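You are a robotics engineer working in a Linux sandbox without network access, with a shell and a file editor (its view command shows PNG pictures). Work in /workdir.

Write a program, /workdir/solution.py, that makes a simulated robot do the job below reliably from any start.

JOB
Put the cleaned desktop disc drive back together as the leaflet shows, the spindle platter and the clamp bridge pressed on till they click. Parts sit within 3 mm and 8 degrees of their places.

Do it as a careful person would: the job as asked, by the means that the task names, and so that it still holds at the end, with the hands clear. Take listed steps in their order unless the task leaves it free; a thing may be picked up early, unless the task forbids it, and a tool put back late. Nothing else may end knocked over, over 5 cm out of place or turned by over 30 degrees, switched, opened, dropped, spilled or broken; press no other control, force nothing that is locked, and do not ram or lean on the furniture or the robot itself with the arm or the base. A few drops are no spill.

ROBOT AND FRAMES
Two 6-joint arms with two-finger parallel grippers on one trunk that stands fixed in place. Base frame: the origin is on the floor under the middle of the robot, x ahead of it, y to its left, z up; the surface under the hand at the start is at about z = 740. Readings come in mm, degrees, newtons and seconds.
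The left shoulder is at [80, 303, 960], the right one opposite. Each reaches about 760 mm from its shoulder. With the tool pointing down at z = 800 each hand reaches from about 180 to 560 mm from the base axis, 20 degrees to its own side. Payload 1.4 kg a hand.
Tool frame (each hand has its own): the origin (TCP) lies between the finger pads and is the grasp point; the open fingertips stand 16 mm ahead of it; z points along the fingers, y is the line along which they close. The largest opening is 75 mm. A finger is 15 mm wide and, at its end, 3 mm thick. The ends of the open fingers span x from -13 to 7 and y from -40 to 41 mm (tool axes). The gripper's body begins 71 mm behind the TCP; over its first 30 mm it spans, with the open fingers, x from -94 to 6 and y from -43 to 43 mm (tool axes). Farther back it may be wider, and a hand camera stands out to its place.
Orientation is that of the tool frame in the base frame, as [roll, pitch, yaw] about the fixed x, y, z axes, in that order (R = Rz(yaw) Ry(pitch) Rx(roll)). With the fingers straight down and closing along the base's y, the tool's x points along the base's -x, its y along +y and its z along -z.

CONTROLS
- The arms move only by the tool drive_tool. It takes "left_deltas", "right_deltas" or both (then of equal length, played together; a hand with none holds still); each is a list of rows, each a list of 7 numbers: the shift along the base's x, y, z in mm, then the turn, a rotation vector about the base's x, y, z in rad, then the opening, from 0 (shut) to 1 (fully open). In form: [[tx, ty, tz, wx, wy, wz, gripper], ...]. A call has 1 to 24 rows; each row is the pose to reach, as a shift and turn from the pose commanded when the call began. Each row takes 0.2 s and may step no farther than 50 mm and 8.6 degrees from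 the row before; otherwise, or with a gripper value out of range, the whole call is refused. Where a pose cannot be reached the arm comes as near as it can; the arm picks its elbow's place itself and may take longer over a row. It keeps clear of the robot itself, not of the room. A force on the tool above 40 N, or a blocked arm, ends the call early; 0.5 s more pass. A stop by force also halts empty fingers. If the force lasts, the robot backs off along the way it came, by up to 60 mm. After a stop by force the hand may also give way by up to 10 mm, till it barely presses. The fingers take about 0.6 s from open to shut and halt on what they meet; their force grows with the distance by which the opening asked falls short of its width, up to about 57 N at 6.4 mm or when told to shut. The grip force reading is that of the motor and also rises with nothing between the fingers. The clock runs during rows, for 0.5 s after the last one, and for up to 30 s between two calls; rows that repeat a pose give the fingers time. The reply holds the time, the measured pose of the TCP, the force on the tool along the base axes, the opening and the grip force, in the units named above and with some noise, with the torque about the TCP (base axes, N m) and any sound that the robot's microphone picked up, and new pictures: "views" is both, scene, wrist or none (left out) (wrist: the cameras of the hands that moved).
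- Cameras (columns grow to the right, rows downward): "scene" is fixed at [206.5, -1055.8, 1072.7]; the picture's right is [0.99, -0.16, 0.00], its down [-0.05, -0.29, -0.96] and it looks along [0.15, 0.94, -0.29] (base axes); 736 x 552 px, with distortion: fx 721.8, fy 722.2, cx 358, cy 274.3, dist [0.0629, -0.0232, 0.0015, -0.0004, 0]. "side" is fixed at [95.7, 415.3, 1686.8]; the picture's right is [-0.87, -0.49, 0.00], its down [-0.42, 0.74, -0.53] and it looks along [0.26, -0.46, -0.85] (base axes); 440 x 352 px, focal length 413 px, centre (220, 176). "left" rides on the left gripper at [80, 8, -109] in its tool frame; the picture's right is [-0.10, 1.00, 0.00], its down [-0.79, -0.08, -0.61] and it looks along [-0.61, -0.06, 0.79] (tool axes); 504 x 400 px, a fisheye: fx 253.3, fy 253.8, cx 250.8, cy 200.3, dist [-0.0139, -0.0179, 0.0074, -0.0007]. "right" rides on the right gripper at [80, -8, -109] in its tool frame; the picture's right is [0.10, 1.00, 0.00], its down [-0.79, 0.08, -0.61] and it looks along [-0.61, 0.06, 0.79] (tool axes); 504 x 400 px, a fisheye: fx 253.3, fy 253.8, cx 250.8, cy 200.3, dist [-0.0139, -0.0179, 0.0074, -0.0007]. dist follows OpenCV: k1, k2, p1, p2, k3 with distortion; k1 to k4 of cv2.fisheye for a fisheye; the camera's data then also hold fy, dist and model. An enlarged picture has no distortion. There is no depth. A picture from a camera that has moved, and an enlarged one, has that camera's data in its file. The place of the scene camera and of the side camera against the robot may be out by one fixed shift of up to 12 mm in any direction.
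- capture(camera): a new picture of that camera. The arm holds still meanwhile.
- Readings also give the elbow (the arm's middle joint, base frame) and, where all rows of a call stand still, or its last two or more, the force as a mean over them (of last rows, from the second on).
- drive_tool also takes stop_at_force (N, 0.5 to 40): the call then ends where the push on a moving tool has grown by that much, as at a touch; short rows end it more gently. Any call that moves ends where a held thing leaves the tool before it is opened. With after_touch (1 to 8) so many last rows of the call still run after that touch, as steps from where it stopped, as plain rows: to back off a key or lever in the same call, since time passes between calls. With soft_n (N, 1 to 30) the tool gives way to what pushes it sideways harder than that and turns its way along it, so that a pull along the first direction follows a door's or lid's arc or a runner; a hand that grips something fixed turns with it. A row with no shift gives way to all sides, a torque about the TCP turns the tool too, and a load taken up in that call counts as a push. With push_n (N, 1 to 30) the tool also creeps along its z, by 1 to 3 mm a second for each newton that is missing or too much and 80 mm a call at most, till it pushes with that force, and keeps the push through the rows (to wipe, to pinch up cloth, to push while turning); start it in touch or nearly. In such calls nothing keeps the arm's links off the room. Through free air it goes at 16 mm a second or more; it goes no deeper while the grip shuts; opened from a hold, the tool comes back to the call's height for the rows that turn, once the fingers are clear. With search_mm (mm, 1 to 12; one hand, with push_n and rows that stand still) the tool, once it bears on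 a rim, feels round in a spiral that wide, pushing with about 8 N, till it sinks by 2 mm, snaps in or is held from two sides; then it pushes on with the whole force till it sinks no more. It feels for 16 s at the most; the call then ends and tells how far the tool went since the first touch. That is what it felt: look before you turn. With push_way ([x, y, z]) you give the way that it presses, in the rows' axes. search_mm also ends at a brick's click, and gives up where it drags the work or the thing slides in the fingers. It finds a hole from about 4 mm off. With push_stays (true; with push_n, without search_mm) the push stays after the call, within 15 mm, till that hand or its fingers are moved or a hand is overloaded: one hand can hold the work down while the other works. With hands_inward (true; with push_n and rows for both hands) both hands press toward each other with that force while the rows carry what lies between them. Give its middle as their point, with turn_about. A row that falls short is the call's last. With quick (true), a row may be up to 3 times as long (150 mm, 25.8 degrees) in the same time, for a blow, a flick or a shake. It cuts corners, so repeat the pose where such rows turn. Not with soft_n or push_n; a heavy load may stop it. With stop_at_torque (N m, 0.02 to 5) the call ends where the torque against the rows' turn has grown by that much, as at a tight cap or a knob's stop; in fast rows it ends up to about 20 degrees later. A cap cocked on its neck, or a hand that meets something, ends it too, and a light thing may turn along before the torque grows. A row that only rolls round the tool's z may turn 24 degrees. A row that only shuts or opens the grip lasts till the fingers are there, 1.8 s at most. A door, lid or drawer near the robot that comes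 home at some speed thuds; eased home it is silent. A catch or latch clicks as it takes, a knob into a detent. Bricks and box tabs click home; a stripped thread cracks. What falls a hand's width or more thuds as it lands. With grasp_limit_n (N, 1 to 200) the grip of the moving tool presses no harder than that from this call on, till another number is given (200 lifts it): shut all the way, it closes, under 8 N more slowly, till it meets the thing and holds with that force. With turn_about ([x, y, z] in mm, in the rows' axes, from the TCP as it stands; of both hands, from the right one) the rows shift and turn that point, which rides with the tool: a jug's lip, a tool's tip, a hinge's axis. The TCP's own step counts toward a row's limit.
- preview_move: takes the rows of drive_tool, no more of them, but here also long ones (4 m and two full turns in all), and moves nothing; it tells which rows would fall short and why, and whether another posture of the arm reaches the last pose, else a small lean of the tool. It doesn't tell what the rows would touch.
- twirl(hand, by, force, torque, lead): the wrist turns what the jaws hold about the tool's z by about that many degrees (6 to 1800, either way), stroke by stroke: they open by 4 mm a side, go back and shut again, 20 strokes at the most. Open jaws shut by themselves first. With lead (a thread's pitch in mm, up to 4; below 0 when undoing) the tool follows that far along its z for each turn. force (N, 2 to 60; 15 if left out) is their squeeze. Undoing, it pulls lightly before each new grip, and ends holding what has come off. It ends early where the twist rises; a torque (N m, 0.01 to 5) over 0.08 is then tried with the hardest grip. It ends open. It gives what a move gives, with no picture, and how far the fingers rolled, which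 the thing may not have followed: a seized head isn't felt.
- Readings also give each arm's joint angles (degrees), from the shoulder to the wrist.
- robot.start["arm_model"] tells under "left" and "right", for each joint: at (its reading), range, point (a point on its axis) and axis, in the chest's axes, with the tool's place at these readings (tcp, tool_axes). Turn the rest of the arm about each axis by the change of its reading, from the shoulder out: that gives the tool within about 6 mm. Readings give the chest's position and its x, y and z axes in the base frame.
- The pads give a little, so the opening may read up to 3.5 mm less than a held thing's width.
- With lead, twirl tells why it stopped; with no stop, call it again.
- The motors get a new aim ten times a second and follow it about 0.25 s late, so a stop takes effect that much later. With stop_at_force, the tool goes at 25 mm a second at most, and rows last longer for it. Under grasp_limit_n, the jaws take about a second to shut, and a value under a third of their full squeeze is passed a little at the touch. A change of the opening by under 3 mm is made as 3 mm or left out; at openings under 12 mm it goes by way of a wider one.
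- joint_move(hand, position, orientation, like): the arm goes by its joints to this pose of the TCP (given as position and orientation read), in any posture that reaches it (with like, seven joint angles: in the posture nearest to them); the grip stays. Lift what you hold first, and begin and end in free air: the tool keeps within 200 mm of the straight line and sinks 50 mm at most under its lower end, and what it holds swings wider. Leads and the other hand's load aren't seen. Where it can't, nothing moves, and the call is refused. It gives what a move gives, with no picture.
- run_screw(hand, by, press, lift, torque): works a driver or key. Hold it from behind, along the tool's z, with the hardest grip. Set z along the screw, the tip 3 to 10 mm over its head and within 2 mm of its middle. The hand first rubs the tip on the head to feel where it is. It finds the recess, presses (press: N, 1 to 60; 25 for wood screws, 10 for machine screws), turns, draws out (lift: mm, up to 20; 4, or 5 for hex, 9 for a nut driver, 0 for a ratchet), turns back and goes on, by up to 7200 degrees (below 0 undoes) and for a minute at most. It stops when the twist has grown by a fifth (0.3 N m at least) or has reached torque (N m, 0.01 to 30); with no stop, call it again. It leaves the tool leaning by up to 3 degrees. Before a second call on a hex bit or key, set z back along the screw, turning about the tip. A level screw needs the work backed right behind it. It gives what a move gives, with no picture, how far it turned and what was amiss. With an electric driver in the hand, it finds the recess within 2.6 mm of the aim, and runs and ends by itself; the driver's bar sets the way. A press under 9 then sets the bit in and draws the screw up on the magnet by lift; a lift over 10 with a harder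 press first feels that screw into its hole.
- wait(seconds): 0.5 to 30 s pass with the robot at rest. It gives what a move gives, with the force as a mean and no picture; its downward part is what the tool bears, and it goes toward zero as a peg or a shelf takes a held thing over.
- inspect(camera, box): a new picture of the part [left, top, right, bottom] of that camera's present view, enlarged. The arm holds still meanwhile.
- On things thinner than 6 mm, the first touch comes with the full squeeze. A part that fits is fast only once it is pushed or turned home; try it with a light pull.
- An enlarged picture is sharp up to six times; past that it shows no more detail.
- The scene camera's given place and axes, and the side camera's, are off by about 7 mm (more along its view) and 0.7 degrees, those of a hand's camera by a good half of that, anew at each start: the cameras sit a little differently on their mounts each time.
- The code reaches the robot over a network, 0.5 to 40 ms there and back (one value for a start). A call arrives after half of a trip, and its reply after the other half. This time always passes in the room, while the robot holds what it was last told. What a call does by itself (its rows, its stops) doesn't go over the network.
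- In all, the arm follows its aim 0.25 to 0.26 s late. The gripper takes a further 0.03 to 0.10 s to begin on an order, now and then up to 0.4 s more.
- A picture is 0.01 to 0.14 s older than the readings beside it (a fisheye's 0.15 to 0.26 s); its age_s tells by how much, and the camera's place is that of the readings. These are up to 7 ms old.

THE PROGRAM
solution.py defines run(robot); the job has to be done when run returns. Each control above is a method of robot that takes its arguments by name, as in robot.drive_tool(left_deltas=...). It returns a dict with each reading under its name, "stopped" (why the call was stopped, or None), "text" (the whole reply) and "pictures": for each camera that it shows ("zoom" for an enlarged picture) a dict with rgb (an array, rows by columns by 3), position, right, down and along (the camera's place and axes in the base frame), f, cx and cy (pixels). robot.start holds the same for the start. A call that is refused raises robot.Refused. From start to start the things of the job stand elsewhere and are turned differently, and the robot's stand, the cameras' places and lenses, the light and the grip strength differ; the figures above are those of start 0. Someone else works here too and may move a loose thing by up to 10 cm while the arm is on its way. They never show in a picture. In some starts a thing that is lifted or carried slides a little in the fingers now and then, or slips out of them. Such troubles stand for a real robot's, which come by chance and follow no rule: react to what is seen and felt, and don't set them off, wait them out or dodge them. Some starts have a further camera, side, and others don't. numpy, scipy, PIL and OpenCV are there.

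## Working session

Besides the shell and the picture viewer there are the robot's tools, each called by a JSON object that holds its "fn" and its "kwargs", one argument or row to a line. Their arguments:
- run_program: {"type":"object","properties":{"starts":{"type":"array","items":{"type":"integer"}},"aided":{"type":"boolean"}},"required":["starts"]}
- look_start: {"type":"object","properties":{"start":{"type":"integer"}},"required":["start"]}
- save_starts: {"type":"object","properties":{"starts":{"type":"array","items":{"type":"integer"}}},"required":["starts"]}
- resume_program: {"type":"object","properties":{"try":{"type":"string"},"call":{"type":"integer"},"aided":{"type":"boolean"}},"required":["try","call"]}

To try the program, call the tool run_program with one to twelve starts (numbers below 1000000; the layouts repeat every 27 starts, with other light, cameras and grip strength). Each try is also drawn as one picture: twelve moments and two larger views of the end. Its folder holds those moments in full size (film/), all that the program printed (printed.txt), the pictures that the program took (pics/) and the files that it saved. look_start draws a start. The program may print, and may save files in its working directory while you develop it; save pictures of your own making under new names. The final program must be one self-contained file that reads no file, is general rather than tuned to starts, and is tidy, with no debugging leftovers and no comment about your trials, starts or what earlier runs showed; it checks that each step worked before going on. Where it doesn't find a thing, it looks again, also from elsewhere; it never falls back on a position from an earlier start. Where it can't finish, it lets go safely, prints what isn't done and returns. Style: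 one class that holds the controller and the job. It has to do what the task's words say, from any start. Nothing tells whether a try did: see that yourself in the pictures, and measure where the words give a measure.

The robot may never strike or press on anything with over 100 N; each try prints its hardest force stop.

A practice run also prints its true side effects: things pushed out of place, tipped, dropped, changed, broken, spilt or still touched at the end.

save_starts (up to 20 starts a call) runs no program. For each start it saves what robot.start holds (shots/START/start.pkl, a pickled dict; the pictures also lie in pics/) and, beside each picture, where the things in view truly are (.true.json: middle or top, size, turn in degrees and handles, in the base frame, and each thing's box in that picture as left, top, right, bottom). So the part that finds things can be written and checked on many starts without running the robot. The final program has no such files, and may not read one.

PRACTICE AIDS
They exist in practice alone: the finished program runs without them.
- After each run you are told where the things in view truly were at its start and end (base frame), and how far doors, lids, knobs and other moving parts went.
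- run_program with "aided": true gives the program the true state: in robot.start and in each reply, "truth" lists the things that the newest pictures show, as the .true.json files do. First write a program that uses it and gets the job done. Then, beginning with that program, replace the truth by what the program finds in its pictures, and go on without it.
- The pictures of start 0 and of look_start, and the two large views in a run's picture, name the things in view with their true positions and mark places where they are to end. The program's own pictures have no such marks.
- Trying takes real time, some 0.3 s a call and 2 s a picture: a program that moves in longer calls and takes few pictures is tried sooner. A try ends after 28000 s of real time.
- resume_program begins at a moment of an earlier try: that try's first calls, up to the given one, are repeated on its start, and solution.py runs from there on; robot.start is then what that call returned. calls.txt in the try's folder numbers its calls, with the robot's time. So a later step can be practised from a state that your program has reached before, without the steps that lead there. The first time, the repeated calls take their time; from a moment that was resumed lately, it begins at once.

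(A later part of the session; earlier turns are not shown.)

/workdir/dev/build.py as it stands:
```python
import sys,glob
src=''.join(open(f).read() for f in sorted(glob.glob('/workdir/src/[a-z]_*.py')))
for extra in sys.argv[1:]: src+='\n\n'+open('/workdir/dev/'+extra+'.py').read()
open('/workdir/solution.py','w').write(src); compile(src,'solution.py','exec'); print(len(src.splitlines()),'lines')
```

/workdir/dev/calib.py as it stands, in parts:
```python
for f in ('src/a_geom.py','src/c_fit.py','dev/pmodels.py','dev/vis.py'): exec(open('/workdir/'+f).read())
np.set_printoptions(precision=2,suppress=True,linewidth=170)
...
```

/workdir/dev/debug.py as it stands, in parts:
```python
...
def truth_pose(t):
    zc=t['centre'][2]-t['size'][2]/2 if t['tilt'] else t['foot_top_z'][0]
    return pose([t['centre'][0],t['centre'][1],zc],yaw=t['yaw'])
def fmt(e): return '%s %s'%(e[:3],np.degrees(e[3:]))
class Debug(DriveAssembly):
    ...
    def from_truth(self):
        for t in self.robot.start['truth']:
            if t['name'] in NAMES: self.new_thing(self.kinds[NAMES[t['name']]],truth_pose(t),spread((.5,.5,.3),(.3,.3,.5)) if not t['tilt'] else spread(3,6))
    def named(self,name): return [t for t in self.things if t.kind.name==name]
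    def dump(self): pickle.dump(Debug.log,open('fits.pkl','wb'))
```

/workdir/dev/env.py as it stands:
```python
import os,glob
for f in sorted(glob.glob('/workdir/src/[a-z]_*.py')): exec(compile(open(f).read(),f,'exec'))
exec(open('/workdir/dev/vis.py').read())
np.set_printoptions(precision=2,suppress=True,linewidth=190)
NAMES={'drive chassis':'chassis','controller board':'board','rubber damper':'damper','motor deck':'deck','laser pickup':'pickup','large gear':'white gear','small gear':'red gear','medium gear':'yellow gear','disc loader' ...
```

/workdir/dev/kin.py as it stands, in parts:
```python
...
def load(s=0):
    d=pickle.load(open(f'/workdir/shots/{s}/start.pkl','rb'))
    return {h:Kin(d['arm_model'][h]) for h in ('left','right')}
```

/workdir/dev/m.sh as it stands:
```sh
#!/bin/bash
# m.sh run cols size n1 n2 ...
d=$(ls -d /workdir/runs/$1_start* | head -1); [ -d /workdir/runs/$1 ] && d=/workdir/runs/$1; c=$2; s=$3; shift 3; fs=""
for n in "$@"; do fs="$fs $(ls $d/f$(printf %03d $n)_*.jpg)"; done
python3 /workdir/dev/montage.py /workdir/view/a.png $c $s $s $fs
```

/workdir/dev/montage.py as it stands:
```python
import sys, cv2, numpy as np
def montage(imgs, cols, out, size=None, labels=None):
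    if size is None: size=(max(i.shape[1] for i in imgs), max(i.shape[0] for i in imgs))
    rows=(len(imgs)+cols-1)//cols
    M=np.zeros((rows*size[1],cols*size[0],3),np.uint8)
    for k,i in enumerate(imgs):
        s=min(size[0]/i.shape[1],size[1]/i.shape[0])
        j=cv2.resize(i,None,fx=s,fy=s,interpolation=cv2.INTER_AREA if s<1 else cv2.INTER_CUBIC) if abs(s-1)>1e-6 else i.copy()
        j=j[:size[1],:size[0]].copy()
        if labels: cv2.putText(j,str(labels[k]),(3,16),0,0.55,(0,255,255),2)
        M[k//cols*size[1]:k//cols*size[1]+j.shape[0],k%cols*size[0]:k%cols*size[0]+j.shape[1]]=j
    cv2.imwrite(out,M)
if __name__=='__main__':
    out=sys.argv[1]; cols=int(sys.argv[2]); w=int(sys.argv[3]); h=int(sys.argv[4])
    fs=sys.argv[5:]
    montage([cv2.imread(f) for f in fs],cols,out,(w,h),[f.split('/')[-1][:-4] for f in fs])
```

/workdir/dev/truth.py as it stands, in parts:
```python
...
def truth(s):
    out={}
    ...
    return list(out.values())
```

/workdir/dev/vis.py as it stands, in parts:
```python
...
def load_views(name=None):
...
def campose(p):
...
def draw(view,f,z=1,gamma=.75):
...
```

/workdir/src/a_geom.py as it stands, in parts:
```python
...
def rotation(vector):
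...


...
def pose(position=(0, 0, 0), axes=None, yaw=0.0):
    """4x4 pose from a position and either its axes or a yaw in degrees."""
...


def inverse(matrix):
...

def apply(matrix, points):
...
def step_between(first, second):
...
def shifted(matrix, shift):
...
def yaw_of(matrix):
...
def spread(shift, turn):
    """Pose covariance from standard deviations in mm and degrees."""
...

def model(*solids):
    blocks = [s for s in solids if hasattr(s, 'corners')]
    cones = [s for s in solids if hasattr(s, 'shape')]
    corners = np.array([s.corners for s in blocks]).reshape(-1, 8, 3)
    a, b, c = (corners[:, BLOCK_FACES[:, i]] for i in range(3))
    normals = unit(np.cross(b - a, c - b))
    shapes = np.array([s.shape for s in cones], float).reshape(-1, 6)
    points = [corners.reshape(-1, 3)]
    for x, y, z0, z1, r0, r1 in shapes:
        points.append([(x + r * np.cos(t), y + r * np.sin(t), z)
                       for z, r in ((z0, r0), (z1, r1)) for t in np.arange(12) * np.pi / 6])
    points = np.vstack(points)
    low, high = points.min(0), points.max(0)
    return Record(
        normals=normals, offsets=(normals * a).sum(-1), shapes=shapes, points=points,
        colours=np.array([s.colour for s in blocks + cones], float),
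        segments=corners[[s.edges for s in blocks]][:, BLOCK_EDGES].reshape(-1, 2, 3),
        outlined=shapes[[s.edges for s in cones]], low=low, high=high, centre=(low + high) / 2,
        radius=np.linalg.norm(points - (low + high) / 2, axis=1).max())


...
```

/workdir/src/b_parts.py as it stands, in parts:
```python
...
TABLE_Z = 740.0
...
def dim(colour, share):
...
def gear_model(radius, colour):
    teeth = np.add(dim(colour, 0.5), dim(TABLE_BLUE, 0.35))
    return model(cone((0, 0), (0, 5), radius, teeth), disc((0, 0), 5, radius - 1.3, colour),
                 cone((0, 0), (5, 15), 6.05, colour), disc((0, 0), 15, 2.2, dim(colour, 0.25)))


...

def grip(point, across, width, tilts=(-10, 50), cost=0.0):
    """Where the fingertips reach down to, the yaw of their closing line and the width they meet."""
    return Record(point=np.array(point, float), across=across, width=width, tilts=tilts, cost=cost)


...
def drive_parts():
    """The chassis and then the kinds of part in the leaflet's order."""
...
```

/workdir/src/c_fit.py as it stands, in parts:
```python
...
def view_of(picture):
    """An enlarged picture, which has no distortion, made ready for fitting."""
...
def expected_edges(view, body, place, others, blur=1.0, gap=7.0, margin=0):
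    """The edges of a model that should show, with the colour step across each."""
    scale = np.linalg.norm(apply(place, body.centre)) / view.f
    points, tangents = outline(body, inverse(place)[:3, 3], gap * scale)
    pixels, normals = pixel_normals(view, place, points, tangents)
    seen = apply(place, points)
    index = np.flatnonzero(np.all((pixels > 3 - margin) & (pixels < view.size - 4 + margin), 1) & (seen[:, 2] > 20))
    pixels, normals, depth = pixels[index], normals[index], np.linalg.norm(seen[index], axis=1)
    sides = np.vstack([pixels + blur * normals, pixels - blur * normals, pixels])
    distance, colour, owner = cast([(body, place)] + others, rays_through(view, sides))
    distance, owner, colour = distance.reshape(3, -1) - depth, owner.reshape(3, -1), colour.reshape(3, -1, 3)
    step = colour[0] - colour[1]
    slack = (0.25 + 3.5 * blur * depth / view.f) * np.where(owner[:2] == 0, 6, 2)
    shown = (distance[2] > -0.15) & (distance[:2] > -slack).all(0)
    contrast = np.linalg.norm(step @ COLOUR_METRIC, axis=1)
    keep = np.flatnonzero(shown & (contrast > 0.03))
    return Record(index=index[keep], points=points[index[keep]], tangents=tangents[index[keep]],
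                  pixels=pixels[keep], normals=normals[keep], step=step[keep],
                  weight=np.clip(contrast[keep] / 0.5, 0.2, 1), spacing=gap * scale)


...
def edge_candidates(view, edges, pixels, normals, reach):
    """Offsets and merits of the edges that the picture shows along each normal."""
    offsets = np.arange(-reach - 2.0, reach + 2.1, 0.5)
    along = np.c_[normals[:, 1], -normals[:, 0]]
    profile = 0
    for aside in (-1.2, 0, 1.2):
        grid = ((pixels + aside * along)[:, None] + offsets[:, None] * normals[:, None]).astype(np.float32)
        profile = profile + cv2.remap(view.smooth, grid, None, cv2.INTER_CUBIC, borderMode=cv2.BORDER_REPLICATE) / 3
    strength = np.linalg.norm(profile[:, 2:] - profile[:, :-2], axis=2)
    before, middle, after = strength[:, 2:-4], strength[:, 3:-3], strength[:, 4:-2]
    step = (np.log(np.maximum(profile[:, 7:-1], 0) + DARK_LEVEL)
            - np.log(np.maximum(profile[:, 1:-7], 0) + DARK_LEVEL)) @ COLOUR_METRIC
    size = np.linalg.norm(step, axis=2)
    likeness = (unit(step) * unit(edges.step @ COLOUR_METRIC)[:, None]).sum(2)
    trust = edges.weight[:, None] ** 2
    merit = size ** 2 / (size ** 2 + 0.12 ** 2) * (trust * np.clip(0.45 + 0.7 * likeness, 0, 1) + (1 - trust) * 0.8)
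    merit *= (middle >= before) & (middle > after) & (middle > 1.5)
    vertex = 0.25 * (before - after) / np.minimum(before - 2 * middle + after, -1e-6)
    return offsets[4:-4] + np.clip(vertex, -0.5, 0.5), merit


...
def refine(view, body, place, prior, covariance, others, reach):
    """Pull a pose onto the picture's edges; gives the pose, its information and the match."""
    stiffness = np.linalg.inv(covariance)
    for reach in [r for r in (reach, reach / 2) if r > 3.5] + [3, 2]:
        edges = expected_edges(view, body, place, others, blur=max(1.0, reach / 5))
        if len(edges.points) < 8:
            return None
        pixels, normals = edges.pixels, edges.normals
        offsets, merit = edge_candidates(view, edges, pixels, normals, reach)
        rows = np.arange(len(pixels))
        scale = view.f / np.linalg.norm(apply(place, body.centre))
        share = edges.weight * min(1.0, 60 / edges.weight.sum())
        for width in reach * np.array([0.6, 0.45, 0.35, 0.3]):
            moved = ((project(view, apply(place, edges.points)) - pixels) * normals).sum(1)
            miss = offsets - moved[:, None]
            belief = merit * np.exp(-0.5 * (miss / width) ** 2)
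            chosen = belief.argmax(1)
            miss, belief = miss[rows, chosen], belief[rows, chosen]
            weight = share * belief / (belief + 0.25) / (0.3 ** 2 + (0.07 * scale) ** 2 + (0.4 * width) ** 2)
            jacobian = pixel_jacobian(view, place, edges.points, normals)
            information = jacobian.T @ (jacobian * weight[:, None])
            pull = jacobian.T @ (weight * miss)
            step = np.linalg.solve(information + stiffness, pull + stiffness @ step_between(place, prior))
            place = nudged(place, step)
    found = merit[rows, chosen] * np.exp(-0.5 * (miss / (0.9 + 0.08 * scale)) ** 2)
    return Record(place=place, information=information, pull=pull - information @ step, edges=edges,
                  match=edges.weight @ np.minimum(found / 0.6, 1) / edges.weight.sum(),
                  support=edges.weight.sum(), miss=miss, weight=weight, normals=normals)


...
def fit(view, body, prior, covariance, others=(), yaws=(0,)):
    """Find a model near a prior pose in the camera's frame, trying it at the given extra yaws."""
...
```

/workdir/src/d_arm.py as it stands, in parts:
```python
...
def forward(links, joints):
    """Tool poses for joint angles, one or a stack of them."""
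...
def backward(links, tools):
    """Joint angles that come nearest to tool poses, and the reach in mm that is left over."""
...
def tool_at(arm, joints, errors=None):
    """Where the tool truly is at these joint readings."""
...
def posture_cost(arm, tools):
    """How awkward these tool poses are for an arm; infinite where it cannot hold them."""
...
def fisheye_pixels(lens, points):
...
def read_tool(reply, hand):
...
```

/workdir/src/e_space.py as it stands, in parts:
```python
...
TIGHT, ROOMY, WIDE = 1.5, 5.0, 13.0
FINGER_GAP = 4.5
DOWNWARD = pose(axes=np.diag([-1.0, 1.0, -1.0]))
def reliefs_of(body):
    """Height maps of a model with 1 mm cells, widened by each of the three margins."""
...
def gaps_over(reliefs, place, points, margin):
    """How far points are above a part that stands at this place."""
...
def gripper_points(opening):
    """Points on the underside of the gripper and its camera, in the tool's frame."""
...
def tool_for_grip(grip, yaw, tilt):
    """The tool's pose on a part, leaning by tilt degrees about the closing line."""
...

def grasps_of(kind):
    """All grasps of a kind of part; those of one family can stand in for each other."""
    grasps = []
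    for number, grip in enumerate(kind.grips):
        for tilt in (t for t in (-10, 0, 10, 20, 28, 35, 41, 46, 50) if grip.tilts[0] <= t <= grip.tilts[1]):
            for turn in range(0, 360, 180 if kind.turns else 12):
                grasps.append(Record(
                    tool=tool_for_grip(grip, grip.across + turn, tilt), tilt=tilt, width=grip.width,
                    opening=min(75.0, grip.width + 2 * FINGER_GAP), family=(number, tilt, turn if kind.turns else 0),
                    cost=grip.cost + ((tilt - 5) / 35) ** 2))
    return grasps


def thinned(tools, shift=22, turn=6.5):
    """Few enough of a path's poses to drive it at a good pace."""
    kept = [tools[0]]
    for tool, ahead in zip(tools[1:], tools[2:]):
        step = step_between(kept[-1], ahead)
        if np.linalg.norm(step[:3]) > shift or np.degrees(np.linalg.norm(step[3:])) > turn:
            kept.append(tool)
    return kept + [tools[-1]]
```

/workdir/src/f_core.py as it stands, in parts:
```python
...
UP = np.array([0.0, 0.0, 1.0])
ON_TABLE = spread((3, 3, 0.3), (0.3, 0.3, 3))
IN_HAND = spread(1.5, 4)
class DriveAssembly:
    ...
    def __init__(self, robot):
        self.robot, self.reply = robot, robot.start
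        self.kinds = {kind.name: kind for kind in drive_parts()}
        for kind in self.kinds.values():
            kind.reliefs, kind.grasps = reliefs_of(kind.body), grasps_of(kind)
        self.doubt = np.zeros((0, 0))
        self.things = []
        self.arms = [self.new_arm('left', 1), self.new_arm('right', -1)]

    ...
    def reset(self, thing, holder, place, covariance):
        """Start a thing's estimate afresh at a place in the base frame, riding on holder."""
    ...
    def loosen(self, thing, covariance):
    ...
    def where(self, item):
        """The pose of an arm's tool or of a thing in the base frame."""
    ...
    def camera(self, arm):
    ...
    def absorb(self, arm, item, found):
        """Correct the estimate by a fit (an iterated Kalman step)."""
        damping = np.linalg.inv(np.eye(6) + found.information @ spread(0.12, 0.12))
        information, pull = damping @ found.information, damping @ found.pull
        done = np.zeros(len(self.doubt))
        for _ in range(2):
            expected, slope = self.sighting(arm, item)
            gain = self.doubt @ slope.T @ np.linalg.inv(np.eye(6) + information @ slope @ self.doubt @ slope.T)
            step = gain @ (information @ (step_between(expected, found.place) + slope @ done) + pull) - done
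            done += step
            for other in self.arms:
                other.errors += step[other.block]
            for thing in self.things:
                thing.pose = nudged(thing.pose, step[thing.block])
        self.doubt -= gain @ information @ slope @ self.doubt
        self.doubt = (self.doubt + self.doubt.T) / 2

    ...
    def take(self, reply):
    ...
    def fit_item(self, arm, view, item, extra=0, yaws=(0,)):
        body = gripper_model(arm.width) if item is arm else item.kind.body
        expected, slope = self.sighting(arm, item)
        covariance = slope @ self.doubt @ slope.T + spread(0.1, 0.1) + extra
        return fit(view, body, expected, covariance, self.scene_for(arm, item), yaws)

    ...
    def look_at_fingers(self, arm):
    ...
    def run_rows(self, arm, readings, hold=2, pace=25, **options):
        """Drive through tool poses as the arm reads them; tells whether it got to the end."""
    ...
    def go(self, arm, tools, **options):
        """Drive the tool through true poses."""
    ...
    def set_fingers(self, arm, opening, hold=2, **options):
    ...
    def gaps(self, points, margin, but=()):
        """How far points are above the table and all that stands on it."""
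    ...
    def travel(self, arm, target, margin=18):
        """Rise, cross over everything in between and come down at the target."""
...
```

View /workdir/view/a.png

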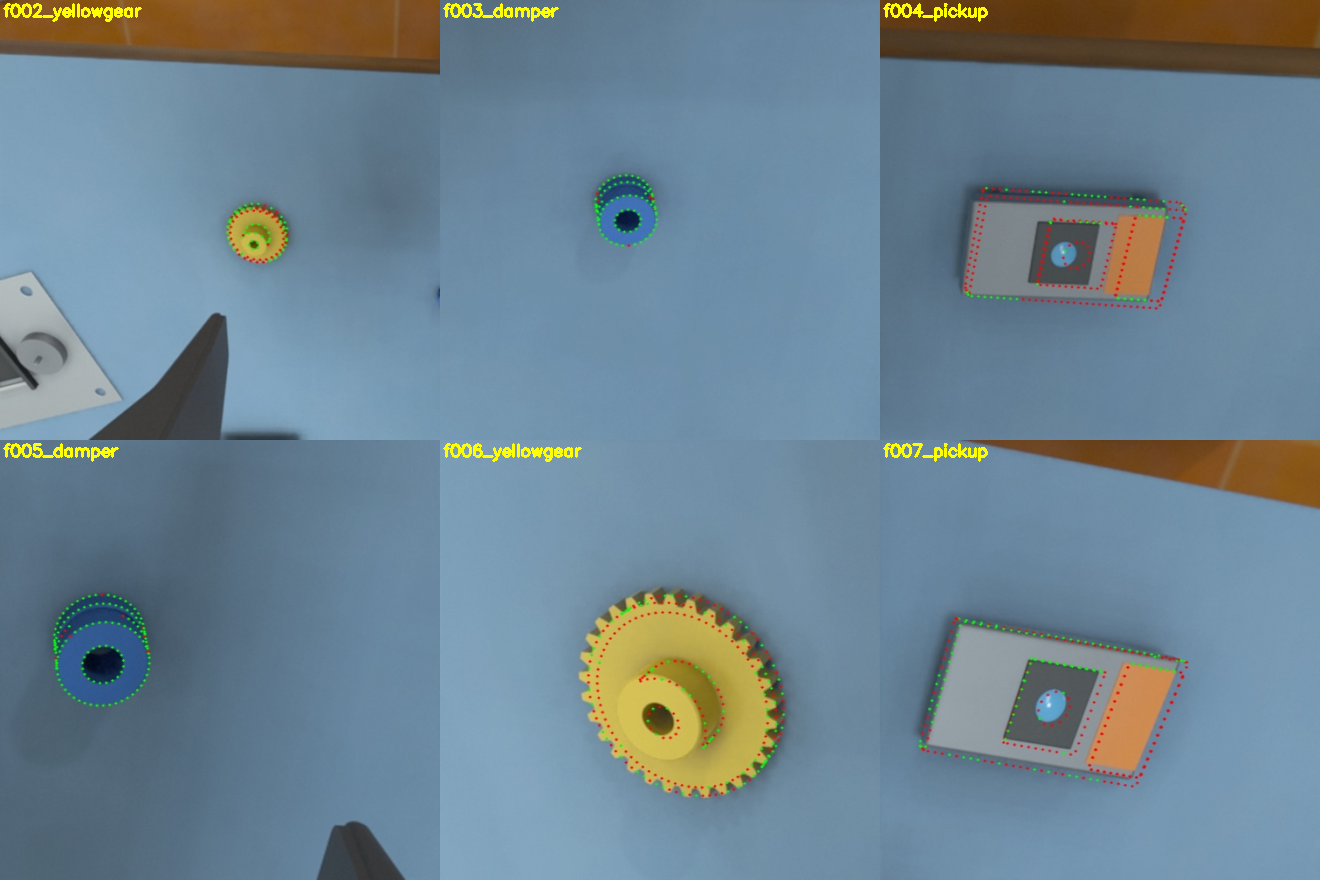

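```bash
cd /workdir; python3 - <<'E'
s=open('src/f_core.py').read()
s=s.replace("""        damping = np.linalg.inv(np.eye(6) + found.information @ spread(0.12, 0.12))
""","""        damping = np.linalg.inv(np.eye(6) + found.information @ found.bias)
""")
s=s.replace("covariance = slope @ self.doubt @ slope.T + spread(0.1, 0.1) + extra","covariance = 1.5 * slope @ self.doubt @ slope.T + spread(0.7, 0.5) + extra")
open('src/f_core.py','w').write(s)
s=open('src/c_fit.py').read()
s=s.replace("""    return Record(place=place, information""","""    sight = np.r_[edges.points.mean(0) - inverse(place)[:3, 3], 0, 0, 0]
    vague = (0.04 + 0.25 / scale + 0.04 * body.grain) / np.linalg.norm(edges.points.std(0))
    bias = spread(0.1, 0.1 + np.degrees(vague)) + np.outer(sight, sight) * vague ** 2
    return Record(place=place, bias=bias, information""")
s=s.replace("""    for aside in (-1.2, 0, 1.2):
""","""    asides = np.linspace(-1, 1, 7 if edges.grain else 3) * max(1.2, 0.43 * edges.grain)
    for aside in asides:
""").replace("borderMode=cv2.BORDER_REPLICATE) / 3","borderMode=cv2.BORDER_REPLICATE)").replace("    strength = np.linalg.norm(profile[:, 2:]","    profile /= len(asides)\n    strength = np.linalg.norm(profile[:, 2:]")
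s=s.replace("spacing=gap * scale)","spacing=gap * scale, grain=body.grain / scale)")
open('src/c_fit.py','w').write(s)
s=open('src/a_geom.py').read()
s=s.replace('def model(*solids):\n','def model(*solids, grain=0.0):\n    """Solids made ready for ray casting; grain is the pitch of any teeth on their edges."""\n').replace("points=points,\n        colours","points=points, grain=grain,\n        colours")
open('src/a_geom.py','w').write(s)
s=open('src/b_parts.py').read()
s=s.replace("dim(colour, 0.25)))","dim(colour, 0.25)), grain=2.3)")
open('src/b_parts.py','w').write(s)
E
cat > dev/x2.py <<'E'
def run(robot):
    j=Debug(robot); j.from_truth(); rng=np.random.default_rng(0); out={}
    for arm in j.arms:
        h=arm.hand; cmd=read_tool(robot.start,h); log=[]
        def drive(d,w,n=1,hold=2):
            nonlocal cmd
            rows=[[*(d*(i+1)/n),*(w*(i+1)/n),1] for i in range(n)]; rows+=[rows[-1]]*hold
            r=robot.drive_tool(**{h+'_deltas':[[float(v) for v in x] for x in rows]})
            cmd=pose(cmd[:3,3]+d,rotation(w)@cmd[:3,:3]); log.append((cmd,read_tool(r,h),r[h+'_wrist_force'],n))
        drive(np.array([70,-arm.side*230.,-110]),np.array([0,0,-.6*arm.side]),12)
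        for k in range(130):
            s=rng.choice([.7,1.5,3,6]); d=rng.normal(0,s,3); off=cmd[:3,3]-log[0][0][:3,3]
            drive(d-.1*off,rng.normal(0,s*.002,3)*(k%3==0),1 if k<90 else 4)
        drive(np.array([-70,arm.side*230.,110]),np.array([0,0,.6*arm.side]),12)
        out[h]=(log,arm.links)
    pickle.dump(out,open('fric.pkl','wb'))
E
python3 dev/build.py debug x2
cat > dev/t5.py <<'E'
exec(open('/workdir/dev/env.py').read())
K={k.name:k for k in drive_parts()}
ims=[]
for n in ('large gear','medium gear','small gear'):
    for i,v in enumerate(load_views(n)):
        view=view_of(v['pic']); pr=inverse(campose(v['pic']))@truth_pose(v['truth'])
        f=fit(view,K[NAMES[n]].body,pr,spread(9,2)); print('%.2f'%f.match,end=' ')
        if i in(0,len(load_views(n))-1): ims.append(draw(view,f))
    print()
montage(ims,3,'/workdir/view/a.png',(504,440))
E
export OMP_NUM_THREADS=1 OPENBLAS_NUM_THREADS=1; timeout 100 python3 dev/t5.py
```

```text
1030 lines
0.90 0.89 0.88 0.89 0.87 0.89 0.75 0.90 0.92 0.75 0.93 
0.70 0.65 0.69 0.64 0.72 0.78 0.62 0.83 
0.66 0.59 0.63 0.67 0.83 0.83 0.66 0.70 0.60 0.74 0.64 
```

{"fn": "run_program", "kwargs": {
  "starts": [6],
  "aided": true
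}}

```text
start 6: the program ran to its end; ended at 360 s after 264 calls; force stops 0; side effects: none; picture: runs/011_start6/film.png
truly, at the start (base frame, mm): drive chassis middle [482.0, -40.0, 762.0], turned -97.0 degrees; controller board middle [553.0, -331.0, 753.0], turned -88.0 degrees; rubber damper middle [653.0, -182.0, 744.0], turned 145.0 degrees; rubber damper middle [686.0, -234.0, 744.0], turned 166.0 degrees; rubber damper middle [412.0, -215.0, 744.0], turned -22.0 degrees; rubber damper middle [769.0, -236.0, 744.0], turned 58.0 degrees; motor deck middle [468.0, -479.0, 748.0], turned -162.0 degrees; laser pickup middle [335.0, -180.0, 745.0], turned 90.0 degrees; large gear middle [672.0, -8.0, 747.0], turned -4.0 degrees; small gear middle [502.0, -184.0, 747.0], turned 26.0 degrees; medium gear middle [379.0, -319.0, 747.0], turned 93.0 degrees; disc loader middle [571.0, 147.0, 756.0], turned -72.0 degrees; clamp disc middle [343.0, -51.0, 746.0], turned 124.0 degrees; spindle platter middle [687.0, -417.0, 745.0], turned -99.0 degrees; clamp bridge middle [664.0, 284.0, 753.0], turned -3.0 degrees; antistatic pad middle [553.0, -331.0, 744.0], turned -88.0 degrees
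truly, at the end (base frame, mm): drive chassis middle [482.0, -40.0, 762.0], turned -97.0 degrees; controller board middle [553.0, -331.0, 753.0], turned -88.0 degrees; rubber damper middle [653.0, -182.0, 744.0], turned 145.0 degrees; rubber damper middle [686.0, -234.0, 744.0], turned 166.0 degrees; rubber damper middle [412.0, -215.0, 744.0], turned -22.0 degrees; rubber damper middle [769.0, -236.0, 744.0], turned 58.0 degrees; motor deck middle [468.0, -479.0, 748.0], turned -162.0 degrees; laser pickup middle [335.0, -180.0, 745.0], turned 90.0 degrees; large gear middle [672.0, -8.0, 747.0], turned -4.0 degrees; small gear middle [502.0, -184.0, 747.0], turned 26.0 degrees; medium gear middle [379.0, -319.0, 747.0], turned 93.0 degrees; disc loader middle [571.0, 147.0, 756.0], turned -72.0 degrees; clamp disc middle [343.0, -51.0, 746.0], turned 124.0 degrees; spindle platter middle [687.0, -417.0, 745.0], turned -99.0 degrees; clamp bridge middle [664.0, 284.0, 753.0], turned -3.0 degrees; antistatic pad middle [553.0, -331.0, 744.0], turned -88.0 degrees
```

```bash
cd /workdir; cat > dev/fr.py <<'E'
exec(open('/workdir/dev/env.py').read())
from scipy.optimize import least_squares
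out=pickle.load(open('/workdir/runs/011_start6/fric.pkl','rb'))
im=np.full((600,1500,3),255,np.uint8)
for r,(h,(log,L)) in enumerate(out.items()):
    C=np.degrees(backward(L,np.array([l[0] for l in log]))[0])[:-1]; Q=np.degrees(backward(L,np.array([l[1] for l in log]))[0])[:-1]
    lag=C-Q; dq=np.diff(Q,axis=0)
    print(h,'lag mean',lag.mean(0),'sd',lag.std(0),'range',lag.min(0),lag.max(0))
    for j in range(6):
        o=np.array([125+250*j,150+300*r]); cv2.line(im,tuple(o-[120,0]),tuple(o+[120,0]),(0,0,0)); cv2.line(im,tuple(o-[0,140]),tuple(o+[0,140]),(0,0,0))
        for k,(a,b) in enumerate(zip(dq[:,j],lag[1:,j]-lag[:,j].mean())): cv2.circle(im,(int(o[0]+np.clip(a*100,-120,120)),int(o[1]-b*250)),2,(0,0,255) if k<90 else (255,0,0),-1)
cv2.imwrite('/workdir/view/a.png',im)
E
export OMP_NUM_THREADS=1 OPENBLAS_NUM_THREADS=1; timeout 100 python3 dev/fr.py
```

```text
left lag mean [ 0.07  0.02 -0.21  0.1   0.07  0.1 ] sd [0.16 0.34 0.28 0.23 0.18 0.21] range [-0.36 -0.72 -0.87 -0.44 -0.33 -0.46] [0.49 0.76 0.51 0.75 0.42 0.58]
right lag mean [-0.02  0.06 -0.09  0.04 -0.03 -0.01] sd [0.14 0.38 0.32 0.26 0.19 0.2 ] range [-0.3  -0.66 -0.96 -0.59 -0.48 -0.52] [0.35 0.84 0.63 0.73 0.37 0.46]
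```

View /workdir/view/a.png

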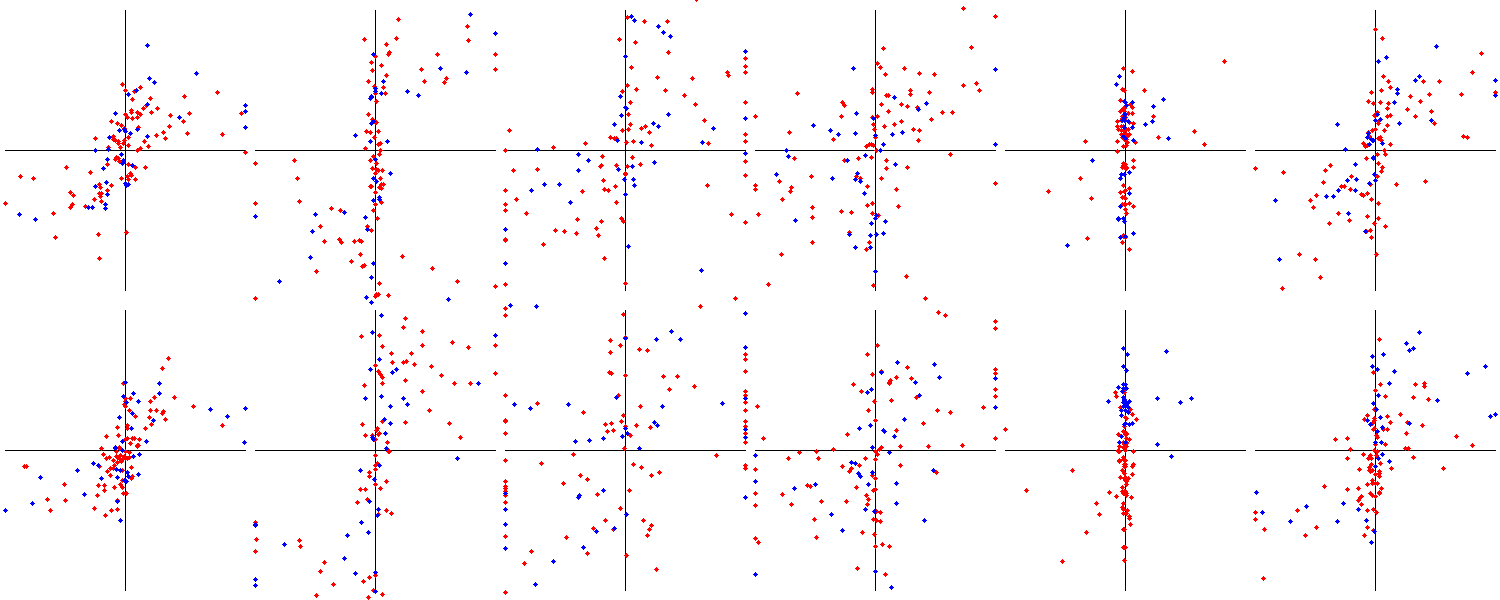

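```bash
cd /workdir
cat > src/g_plan.py <<'E'

    # ------------------------------------------------------------ choosing grasps

    def posture_costs(self, arm, kind, places):
        """The cost of each grasp of a kind at each of these places, clearance aside."""
        tools = np.asarray(places)[..., None, :, :] @ np.array([grasp.tool for grasp in kind.grasps])
        raised = tools.copy()
        raised[..., 2, 3] += HOVER
        return (np.maximum(posture_cost(arm, tools), posture_cost(arm, raised))
                + [grasp.cost / 2 for grasp in kind.grasps])

    def grasp_costs(self, arm, thing, place, but=()):
        """The cost of each grasp of a thing at a place; infinite where the gripper has no room."""
        costs = self.posture_costs(arm, thing.kind, place)
        usable = np.flatnonzero(np.isfinite(costs))
        if len(usable):
            points = apply(place, np.array([thing.kind.grasps[index].points for index in usable]))
            tight, roomy = (self.gaps(points, margin, [thing, *but]).min(1) for margin in (TIGHT, ROOMY))
            costs[usable] += np.where(tight < -0.5, np.inf, np.where(roomy < -0.5, 0.8, 0))
        return costs

    def best_transfer(self, thing, source, goal, but=()):
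        """The cheapest way for one arm to take a thing from source to goal, or None."""
        best = None
        for arm in self.arms:
            taking = self.grasp_costs(arm, thing, source, but)
            if np.isfinite(taking).any():
                giving = self.grasp_costs(arm, thing, goal, but)
                for family in thing.kind.families:
                    first, second = family[taking[family].argmin()], family[giving[family].argmin()]
                    cost = taking[first] + giving[second]
                    if cost < (best.cost if best else np.inf):
                        best = Record(cost=cost, arm=arm, take=thing.kind.grasps[first],
                                      give=thing.kind.grasps[second], goal=goal)
        return best

    # ------------------------------------------------------------ taking and putting down

    def miss(self, arm, target):
        return target[:3, 3] - self.where(arm)[:3, 3]

    def sink(self, arm, target, step=2.0, tolerance=0.8):
        """Come down through free air in short corrected steps, which keeps the joints' friction steady."""
        for _ in range(25):
            miss = self.miss(arm, target)
            if miss[2] > -0.6 and np.hypot(*miss[:2]) < tolerance:
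                return True
            left = max(0.0, -miss[2] - max(step, -miss[2] - 3 * step))
            self.go(arm, [shifted(target, UP * left)], hold=1, pace=4)
            tolerance += 0.1 * (left == 0)
        return False

    def shift(self, arm, shift, **options):
        return self.run_rows(arm, [shifted(forward(arm.links, arm.joints), shift)], **options)

    def lower(self, arm, level, give=4.0):
        """Go straight down to a level; tells by how much something held the tool up."""
        held_up = 0.0
        while held_up < give and self.where(arm)[2, 3] > level + 0.3:
            height = self.where(arm)[2, 3] - level
            drop = float(np.clip(height, 1.0, 3.0))
            self.shift(arm, -UP * drop, hold=1, pace=1.6)
            held_up = max(0.0, held_up + drop - (height - self.where(arm)[2, 3] + level))
        return self.where(arm)[2, 3] - level

    def pick(self, arm, thing, grasp):
        """Take a thing up; tells whether it is in the hand."""
        def target():
            return self.where(thing) @ grasp.tool

        arm.opening = grasp.opening
        self.travel(arm, shifted(target(), UP * HOVER))
        if not self.look(arm, thing):
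            return False
        self.go(arm, [shifted(target(), UP * (thing.kind.body.high[2] - grasp.level + 6))])
        if not self.look(arm, thing):
            return False
        self.sink(arm, shifted(target(), UP * 1.0), tolerance=1.2)
        self.lower(arm, target()[2, 3], give=2)
        self.set_fingers(arm, 0, hold=6, grasp_limit_n=thing.kind.squeeze)
        arm.load = thing
        self.reset(thing, arm, self.where(thing), IN_HAND)
        self.go(arm, [shifted(self.where(arm), UP * 25)], pace=6)
        return self.look(arm, thing)

    def tool_for(self, thing, goal, grasp):
        """Where the tool must be for the thing that it holds to be at goal."""
        if thing.kind.turns is None:
            twist = grasp.tool[:3, :3] @ thing.pose[:3, :3]
            goal = goal @ pose(yaw=np.degrees(np.arctan2(twist[1, 0] - twist[0, 1], twist[0, 0] + twist[1, 1])))
        return goal @ inverse(thing.pose)

    def let_go(self, arm, holder, covariance):
        thing, arm.load = arm.load, None
        self.reset(thing, holder, self.where(thing), covariance)
        self.set_fingers(arm, arm.width + 7, hold=4, grasp_limit_n=200)

    def set_down(self, arm, thing, goal, grasp):
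        """Stand the held thing on the table."""
        self.travel(arm, shifted(self.tool_for(thing, goal, grasp), UP * 15))
        self.loosen(thing, IN_HAND)
        self.look(arm, thing)
        target = self.tool_for(thing, goal, grasp)
        self.sink(arm, shifted(target, UP * 5), tolerance=4)
        self.lower(arm, target[2, 3] - 6, give=3)
        self.let_go(arm, None, ON_TABLE)
        self.reset(thing, None, levelled(thing.pose, TABLE_Z), ON_TABLE)
        self.go(arm, [shifted(self.where(arm), UP * HOVER)], pace=10)
        return self.look(arm, thing)

    def insert(self, arm, thing, base, seat, grasp):
        """Bring the held thing over its seat on base and let it down onto it."""
        kind = thing.kind

        def target(height):
            return shifted(self.tool_for(thing, self.where(base) @ seat, grasp), UP * height)

        def look():
            self.loosen(thing, IN_HAND)
            around = apply(self.where(base) @ seat, [(x, y, 5) for x in (-50, 50) for y in (-50, 50)])
            return self.look(arm, thing) and self.look(arm, base, around)

        self.travel(arm, target(kind.entry + 18))
        look()
        self.sink(arm, target(kind.entry + 7), tolerance=1.5)
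        look()
        self.sink(arm, target(kind.entry + 0.5), tolerance=0.6)
        print('  entry miss', self.miss(arm, target(kind.entry)))
        left = self.lower(arm, target(-1)[2, 3])
        print('  left', left, self.miss(arm, target(0)), self.reply[arm.hand + '_wrist_force'], self.reply['text'].count('sound'))
        return left
E
python3 - <<'E'
s=open('/workdir/src/e_space.py').read()
a=s.index("def grasps_of"); b=s.index("def thinned")
s=s[:a]+'''def grasps_of(kind):
    """All grasps of a kind of part, and the families of those that hold it in the same way."""
    grasps, families = [], {}
    for number, grip in enumerate(kind.grips):
        opening = min(75.0, grip.width + 2 * FINGER_GAP)
        points = np.vstack([gripper_points(opening), gripper_points(grip.width + 4)[:60]])
        for tilt, turn in itertools.product(TILTS, range(0, 360, 180 if kind.turns else 12)):
            tool = tool_for_grip(grip, grip.across + turn, tilt)
            if gaps_over(kind.reliefs, np.eye(4), apply(tool, gripper_points(opening)), TIGHT).min() > 0:
                families.setdefault((number, tilt, turn if kind.turns else 0), []).append(len(grasps))
                grasps.append(Record(tool=tool, points=apply(tool, points), tilt=tilt, width=grip.width,
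                                     level=grip.point[2], opening=opening, cost=grip.cost + ((tilt - 5) / 35) ** 2))
    return grasps, [np.array(family) for family in families.values()]


def levelled(place, height):
    """The pose stood upright at a height."""
    return pose((*place[:2, 3], height), yaw=yaw_of(place))


'''+s[b:]
s=s.replace("FINGER_GAP = 4.5","FINGER_GAP, HOVER = 4.5, 32.0\nTILTS = (-10, 0, 10, 20, 28, 35, 41, 46, 50)")
open('/workdir/src/e_space.py','w').write(s)
s=open('/workdir/src/f_core.py').read()
s=s.replace("            kind.reliefs, kind.grasps = reliefs_of(kind.body), grasps_of(kind)","            kind.reliefs = reliefs_of(kind.body)\n            kind.grasps, kind.families = grasps_of(kind)")
open('/workdir/src/f_core.py','w').write(s)
s=open('/workdir/src/b_parts.py').read()
s=s.replace("def grip(point, across, width, tilts=(-10, 50), cost=0.0)","def grip(point, across, width, cost=0.0)").replace(" tilts=tilts,","")
open('/workdir/src/b_parts.py','w').write(s)
E
cat > dev/off.py <<'E'
exec(open('/workdir/dev/env.py').read().replace("for f in sorted(glob.glob('/workdir/src/[a-z]_*.py')): exec(compile(open(f).read(),f,'exec'))","exec(''.join(open(f).read() for f in sorted(glob.glob('/workdir/src/[a-z]_*.py'))))"))
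from truth import truth
exec(open('/workdir/dev/debug.py').read())
def offline(s):
    st=pickle.load(open(f'/workdir/shots/{s}/start.pkl','rb')); st['truth']=truth(s)
    j=Debug(Record(start=st)); j.from_truth(); return j
E
sed -i "s#^for f in sorted.*#exec(compile(''.join(open(f).read() for f in sorted(glob.glob('/workdir/src/[a-z]_*.py'))),'src','exec'))#" dev/env.py
cat > dev/off.py <<'E'
exec(open('/workdir/dev/env.py').read())
from truth import truth
exec(open('/workdir/dev/debug.py').read())
def offline(s):
    st=pickle.load(open(f'/workdir/shots/{s}/start.pkl','rb')); st['truth']=truth(s)
    j=Debug(Record(start=st)); j.from_truth(); return j
E
cat > dev/p1.py <<'E'
exec(open('/workdir/dev/off.py').read())
for s in range(27):
    t=time.time(); j=offline(s); ch=j.named('chassis')[0]; out=[]
    if s==0: print({k.name:len(k.grasps) for k in j.kinds.values()})
    for th in j.things:
        c=[j.grasp_costs(a,th,th.pose).min() for a in j.arms]
        if min(c)>2.5: out.append('%s %.1f r%.0f'%(th.kind.name,min(c),min(np.linalg.norm(th.pose[:2,3]-a.links.base[:2]) for a in j.arms)))
    print(s,ch.pose[:2,3],'%.0f'%yaw_of(ch.pose),len(j.things),out)
E
export OMP_NUM_THREADS=1 OPENBLAS_NUM_THREADS=1; timeout 300 python3 dev/p1.py
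```

```text
{'chassis': 0, 'board': 18, 'damper': 270, 'yellow gear': 270, 'red gear': 270, 'white gear': 270, 'deck': 18, 'platter': 270, 'pickup': 0, 'loader': 0, 'bridge': 0, 'clamp': 270}Traceback (most recent call last):
  File "/workdir/dev/p1.py", line 6, in <module>
    c=[j.grasp_costs(a,th,th.pose).min() for a in j.arms]
       ~~~~~~~~~~~~~^^^^^^^^^^^^^^
  File "src", line 1008, in grasp_costs
  File "src", line 1000, in posture_costs
ValueError: matmul: Input operand 1 has a mismatch in its core dimension 0, with gufunc signature (n?,k),(k,m?)->(n?,m?) (size 0 is different from 4)
```

```bash
cd /workdir; sed -i 's/tool = tool_for_grip(grip, grip.across + turn, tilt)/tool = tool_for_grip(grip, grip.across + 90 + turn, tilt)/' src/e_space.py; export OMP_NUM_THREADS=1 OPENBLAS_NUM_THREADS=1; timeout 300 python3 dev/p1.py
```

```text
{'chassis': 36, 'board': 36, 'damper': 270, 'yellow gear': 270, 'red gear': 270, 'white gear': 270, 'deck': 36, 'platter': 270, 'pickup': 18, 'loader': 36, 'bridge': 18, 'clamp': 270}
0 [ 431. -151.] 79 15 ['deck inf r557']
1 [585. -37.] 173 15 ['damper inf r465']
2 [517. -28.] -1 15 []
3 [464.  74.] -95 15 []
4 [423.  60.] 121 15 []
5 [486. 135.] 94 15 []
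6 [482. -40.] -97 15 ['damper inf r712']
7 [532.  -9.] 171 15 []
8 [298. 176.] 1 14 []
9 [469. 102.] -82 15 []
10 [557. -45.] 1 15 ['pickup inf r385']
11 [622.  77.] -100 15 ['damper inf r466', 'pickup inf r575']
12 [ 503. -100.] -92 15 []
13 [654. -20.] -169 15 []
14 [442. 163.] 13 15 []
15 [571.  39.] -84 15 []
16 [401. 225.] 6 15 []
17 [593.  71.] -102 15 []
18 [560. -84.] -111 15 []
19 [443. 174.] -91 15 []
20 [495.  79.] -83 15 []
21 [454. -10.] 94 15 []
22 [468. 136.] 87 15 []
23 [346. 173.] -94 15 []
24 [353. 172.] 96 15 []
25 [515. -62.] 23 15 []
26 [461.  25.] 100 15 []
```

```bash
cd /workdir; cat > dev/x3.py <<'E'
def run(robot):
    j=Debug(robot); j.from_truth(); ch=j.named('chassis')[0]
    first=[(t.pose[:2,3].copy(),t.kind.body.radius) for t in j.things if t.kind.name in('board','loader','bridge','deck')]
    for arm in j.arms:
        j.look_at_fingers(arm)
        for n in ('board','bridge','loader','deck','chassis'):
            t=j.named(n)[0]; u=fisheye_pixels(arm.lens,apply(inverse(j.camera(arm)),t.pose[None,:3,3]))[0]
            if 30<u[0]<470 and 30<u[1]<290: j.look(arm,t)
    def park(arm): j.travel(arm,tool_at(arm,arm.home))
    def use(arm):
        for o in j.arms:
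            if o is not arm and np.abs(o.joints-o.home).max()>.1: park(o)
    def sound(): return [l for l in j.reply['text'].split('\n') if not l.startswith(('left','right','chest','t:'))]
    try:
      for kind in list(j.kinds.values())[1:]:
        for k,seat in enumerate(kind.seats):
            base=j.named(kind.base)[0]
            cands=[t for t in j.named(kind.name) if t.seat is None]
            th=min(cands,key=lambda t:np.linalg.norm(t.pose[:2,3]-ch.pose[:2,3]))
            def direct(src):
                opts=[(j.best_transfer(th,src,j.where(base)@seat@pose(yaw=y)),y) for y in (kind.turns or (0,))]
                return min(((p,y) for p,y in opts if p),key=lambda e:e[0].cost,default=(None,0))
            p,y=direct(th.pose)
            if p is None or p.cost>4:
                spots=[(x,yy) for x in range(310,480,25) for yy in range(-400,400,25) if all(np.linalg.norm(np.array([x,yy])-c)>r+kind.body.radius+5 for c,r in first+[(j.where(t)[:2,3],t.kind.body.radius) for t in j.things if t is not th])]
                spots=sorted(spots,key=lambda s:np.hypot(s[0]-350,s[1]))[:8]; best=None
                for s_ in spots:
                    for yaw in range(0,360,30) if kind.turns else (0,):
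                        mid=pose((*s_,TABLE_Z),yaw=yaw); a=j.best_transfer(th,th.pose,mid)
                        b=a and direct(mid)[0]
                        if b and (best is None or a.cost+b.cost<best[0]): best=(a.cost+b.cost,a)
                if best is None and p is None: print('NO WAY',kind.name); continue
                if best:
                    a=best[1]; print('relay',kind.name,a.arm.hand,a.take.tilt,a.goal[:3,3],'%.1f'%best[0]); use(a.arm)
                    ok=j.pick(a.arm,th,a.take); print('  pick',ok,a.arm.width)
                    j.set_down(a.arm,th,a.goal,a.give); p,y=direct(th.pose)
            print('==',kind.name,k,p.arm.hand,'tilt',p.take.tilt,'w',p.take.width,'cost %.1f'%p.cost,'t=%.0f'%j.reply['t'],'real %.0f'%(time.time()-Debug.t0)); use(p.arm); arm=p.arm
            ok=j.pick(arm,th,p.take); print('  pick',ok,arm.width,j.reply[arm.hand+'_grasp_force'],fmt(step_between(inverse(p.take.tool),th.pose)))
            if not ok: return
            S=seat@pose(yaw=y); j.insert(arm,th,base,S,p.give)
            if kind.clicks:
                for i in range(8):
                    j.shift(arm,-UP*4,hold=2,pace=4); print('  press',j.where(arm)[:3,3],j.reply[arm.hand+'_wrist_force'],sound())
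                    if 'click' in j.reply['text']: break
                j.shift(arm,UP*4*i,hold=2,pace=8)
            j.let_go(arm,base,spread(2,3)); j.go(arm,[shifted(j.where(arm),UP*HOVER)],pace=10)
            j.look(arm,base); j.look(arm,th); th.seat=k
            print('  seated',fmt(step_between(S,th.pose)),th.pose[:3,3])
      for a in j.arms: park(a)
    finally: j.dump()
E
python3 dev/build.py debug x3
```

```text
1204 lines
```

{"fn": "run_program", "kwargs": {
  "starts": [21],
  "aided": true
}}

```text
start 21: the program ran to its end; ended at 66 s after 61 calls; force stops 0; side effects: dd damper2 is still touched; picture: runs/012_start21/film.png
truly, at the start (base frame, mm): drive chassis middle [454.0, -10.0, 762.0], turned 94.0 degrees; controller board middle [550.0, -380.0, 753.0], turned -126.0 degrees; rubber damper middle [464.0, -364.0, 744.0], turned 13.0 degrees; rubber damper middle [313.0, -369.0, 744.0], turned 78.0 degrees; rubber damper middle [573.0, -79.0, 744.0], turned -46.0 degrees; rubber damper middle [618.0, -262.0, 744.0], turned -11.0 degrees; motor deck middle [416.0, -259.0, 754.0], turned -36.0 degrees; laser pickup middle [467.0, -439.0, 745.0], turned -93.0 degrees; large gear middle [549.0, -157.0, 747.0], turned 77.0 degrees; small gear middle [560.0, -480.0, 747.0], turned 136.0 degrees; medium gear middle [314.0, -46.0, 747.0], turned 176.0 degrees; disc loader middle [546.0, 171.0, 756.0], turned -83.0 degrees; clamp disc middle [619.0, -100.0, 746.0], turned -21.0 degrees; spindle platter middle [409.0, -450.0, 745.0], turned 133.0 degrees; clamp bridge middle [471.0, 293.0, 753.0], turned -7.0 degrees; antistatic pad middle [471.0, 293.0, 744.0], turned -97.0 degrees
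truly, at the end (base frame, mm): drive chassis middle [454.0, -10.0, 762.0], turned 94.0 degrees; controller board middle [433.0, -9.0, 753.0], turned 95.0 degrees; rubber damper middle [464.0, -364.0, 744.0], turned 13.0 degrees; rubber damper middle [313.0, -369.0, 744.0], turned 78.0 degrees; rubber damper middle [570.0, -82.0, 760.0], turned -51.0 degrees; rubber damper middle [618.0, -262.0, 744.0], turned -11.0 degrees; motor deck middle [416.0, -259.0, 754.0], turned -36.0 degrees; laser pickup middle [467.0, -439.0, 745.0], turned -93.0 degrees; large gear middle [549.0, -157.0, 747.0], turned 77.0 degrees; small gear middle [560.0, -480.0, 747.0], turned 136.0 degrees; medium gear middle [314.0, -46.0, 747.0], turned 176.0 degrees; disc loader middle [546.0, 171.0, 756.0], turned -83.0 degrees; clamp disc middle [619.0, -100.0, 746.0], turned -21.0 degrees; spindle platter middle [393.0, -385.0, 745.0], turned 136.0 degrees; clamp bridge middle [471.0, 293.0, 753.0], turned -7.0 degrees; antistatic pad middle [501.0, -259.0, 745.0], turned -77.0 degrees
   f001 l fingers m=0.85 n=119 [-0.  -1.7  3.4] [-0.3  0.3 -0.4]
   f002 l bridge m=0.98 n=233 [ -8.3 -10.1  -8.7] [-2.   1.6 -1.2]
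   f003 l loader m=0.96 n=123 [-1.4 -5.1  0.7] [-0.5  0.8 -0.6]
   f004 l chassis m=0.87 n=666 [-1.4 -2.1  1.2] [0.2 0.  0.6]
   f005 r fingers m=0.99 n=119 [-1.7 -4.1  2.3] [0.  0.2 0.5]
   f006 r board m=0.42 n=28 [24.7 -0.7  4.8] [-2.3  2.4 -5. ]
   f007 r loader none
   f008 r deck m=0.94 n=123 [22.1 -9.9  1. ] [ 3.1 -4.6 -2.8]
   f009 r chassis m=0.88 n=428 [ 0.2 -6.6  2.5] [ 0.7 -0.8 -1.3]
== board 0 right tilt 0 w 14 cost 2.2 t=0 real 6
   f010 r board m=1.00 n=343 [-5.3 -6.8 -2. ] [-0.5  1.7 -0.2]
   f011 r board m=0.99 n=452 [ 0.5 -0.4 -0.6] [-0.   0.5 -0. ]
   f012 r board m=0.99 n=422 [0.7 0.3 0.3] [-0.4  0.  -0.1]
  pick True 13.1 28.6 [ 0.9 -0.1 -0.1] [-0.5 -0.1 -0.2]
   f013 r board m=0.99 n=424 [ 0.1  0.1 -0.3] [ 0.5 -0.2  0.3]
   f014 r chassis m=0.94 n=965 [0.1 0.8 3.3] [ 0.  -0.8 -1.1]
   f015 r board m=0.98 n=424 [-0.  -0.   0.1] [-0.   0.2 -0. ]
   f016 r chassis m=0.93 n=707 [0.5 0.1 0.4] [-0.  -0.  -0.1]
  entry miss [0.1 0.1 0.3]
  left 8.566889136866394 [-0.5 -0.4 -7.6] [0.1, 1.3, 2.2] 0
   f017 r chassis m=0.94 n=995 [-1.2 -0.1  0.4] [ 0.1 -0.1 -0.2]
   f018 r board m=0.98 n=473 [ 1.6  1.7 -2.1] [9.  0.6 0.1]
  seated [1.8 1.2 5.6] [8.9 0.4 0.2] [ 1.8 21.2  7.8]
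== damper 0 right tilt 20 w 12.5 cost 1.3 t=49 real 50
   f019 r damper m=0.96 n=164 [ 1.5 -3.6  3.6] [0.5 0.2 0. ]
   f020 r damper m=0.91 n=187 [-1.  -1.6  0.3] [-0.5  0.6  0. ]
   f021 r damper m=0.31 n=112 [ 1.  -1.2  0.5] [-2.3 -1.7  0.2]
  pick False 9.9 10.6 [-0.7  0.6  1.8] [ 0.2 -0.2  0.1]
```

```bash
cd /workdir; dev/m.sh 012 3 504 15 16 17 18 20 21
```

```text
(no output)
```

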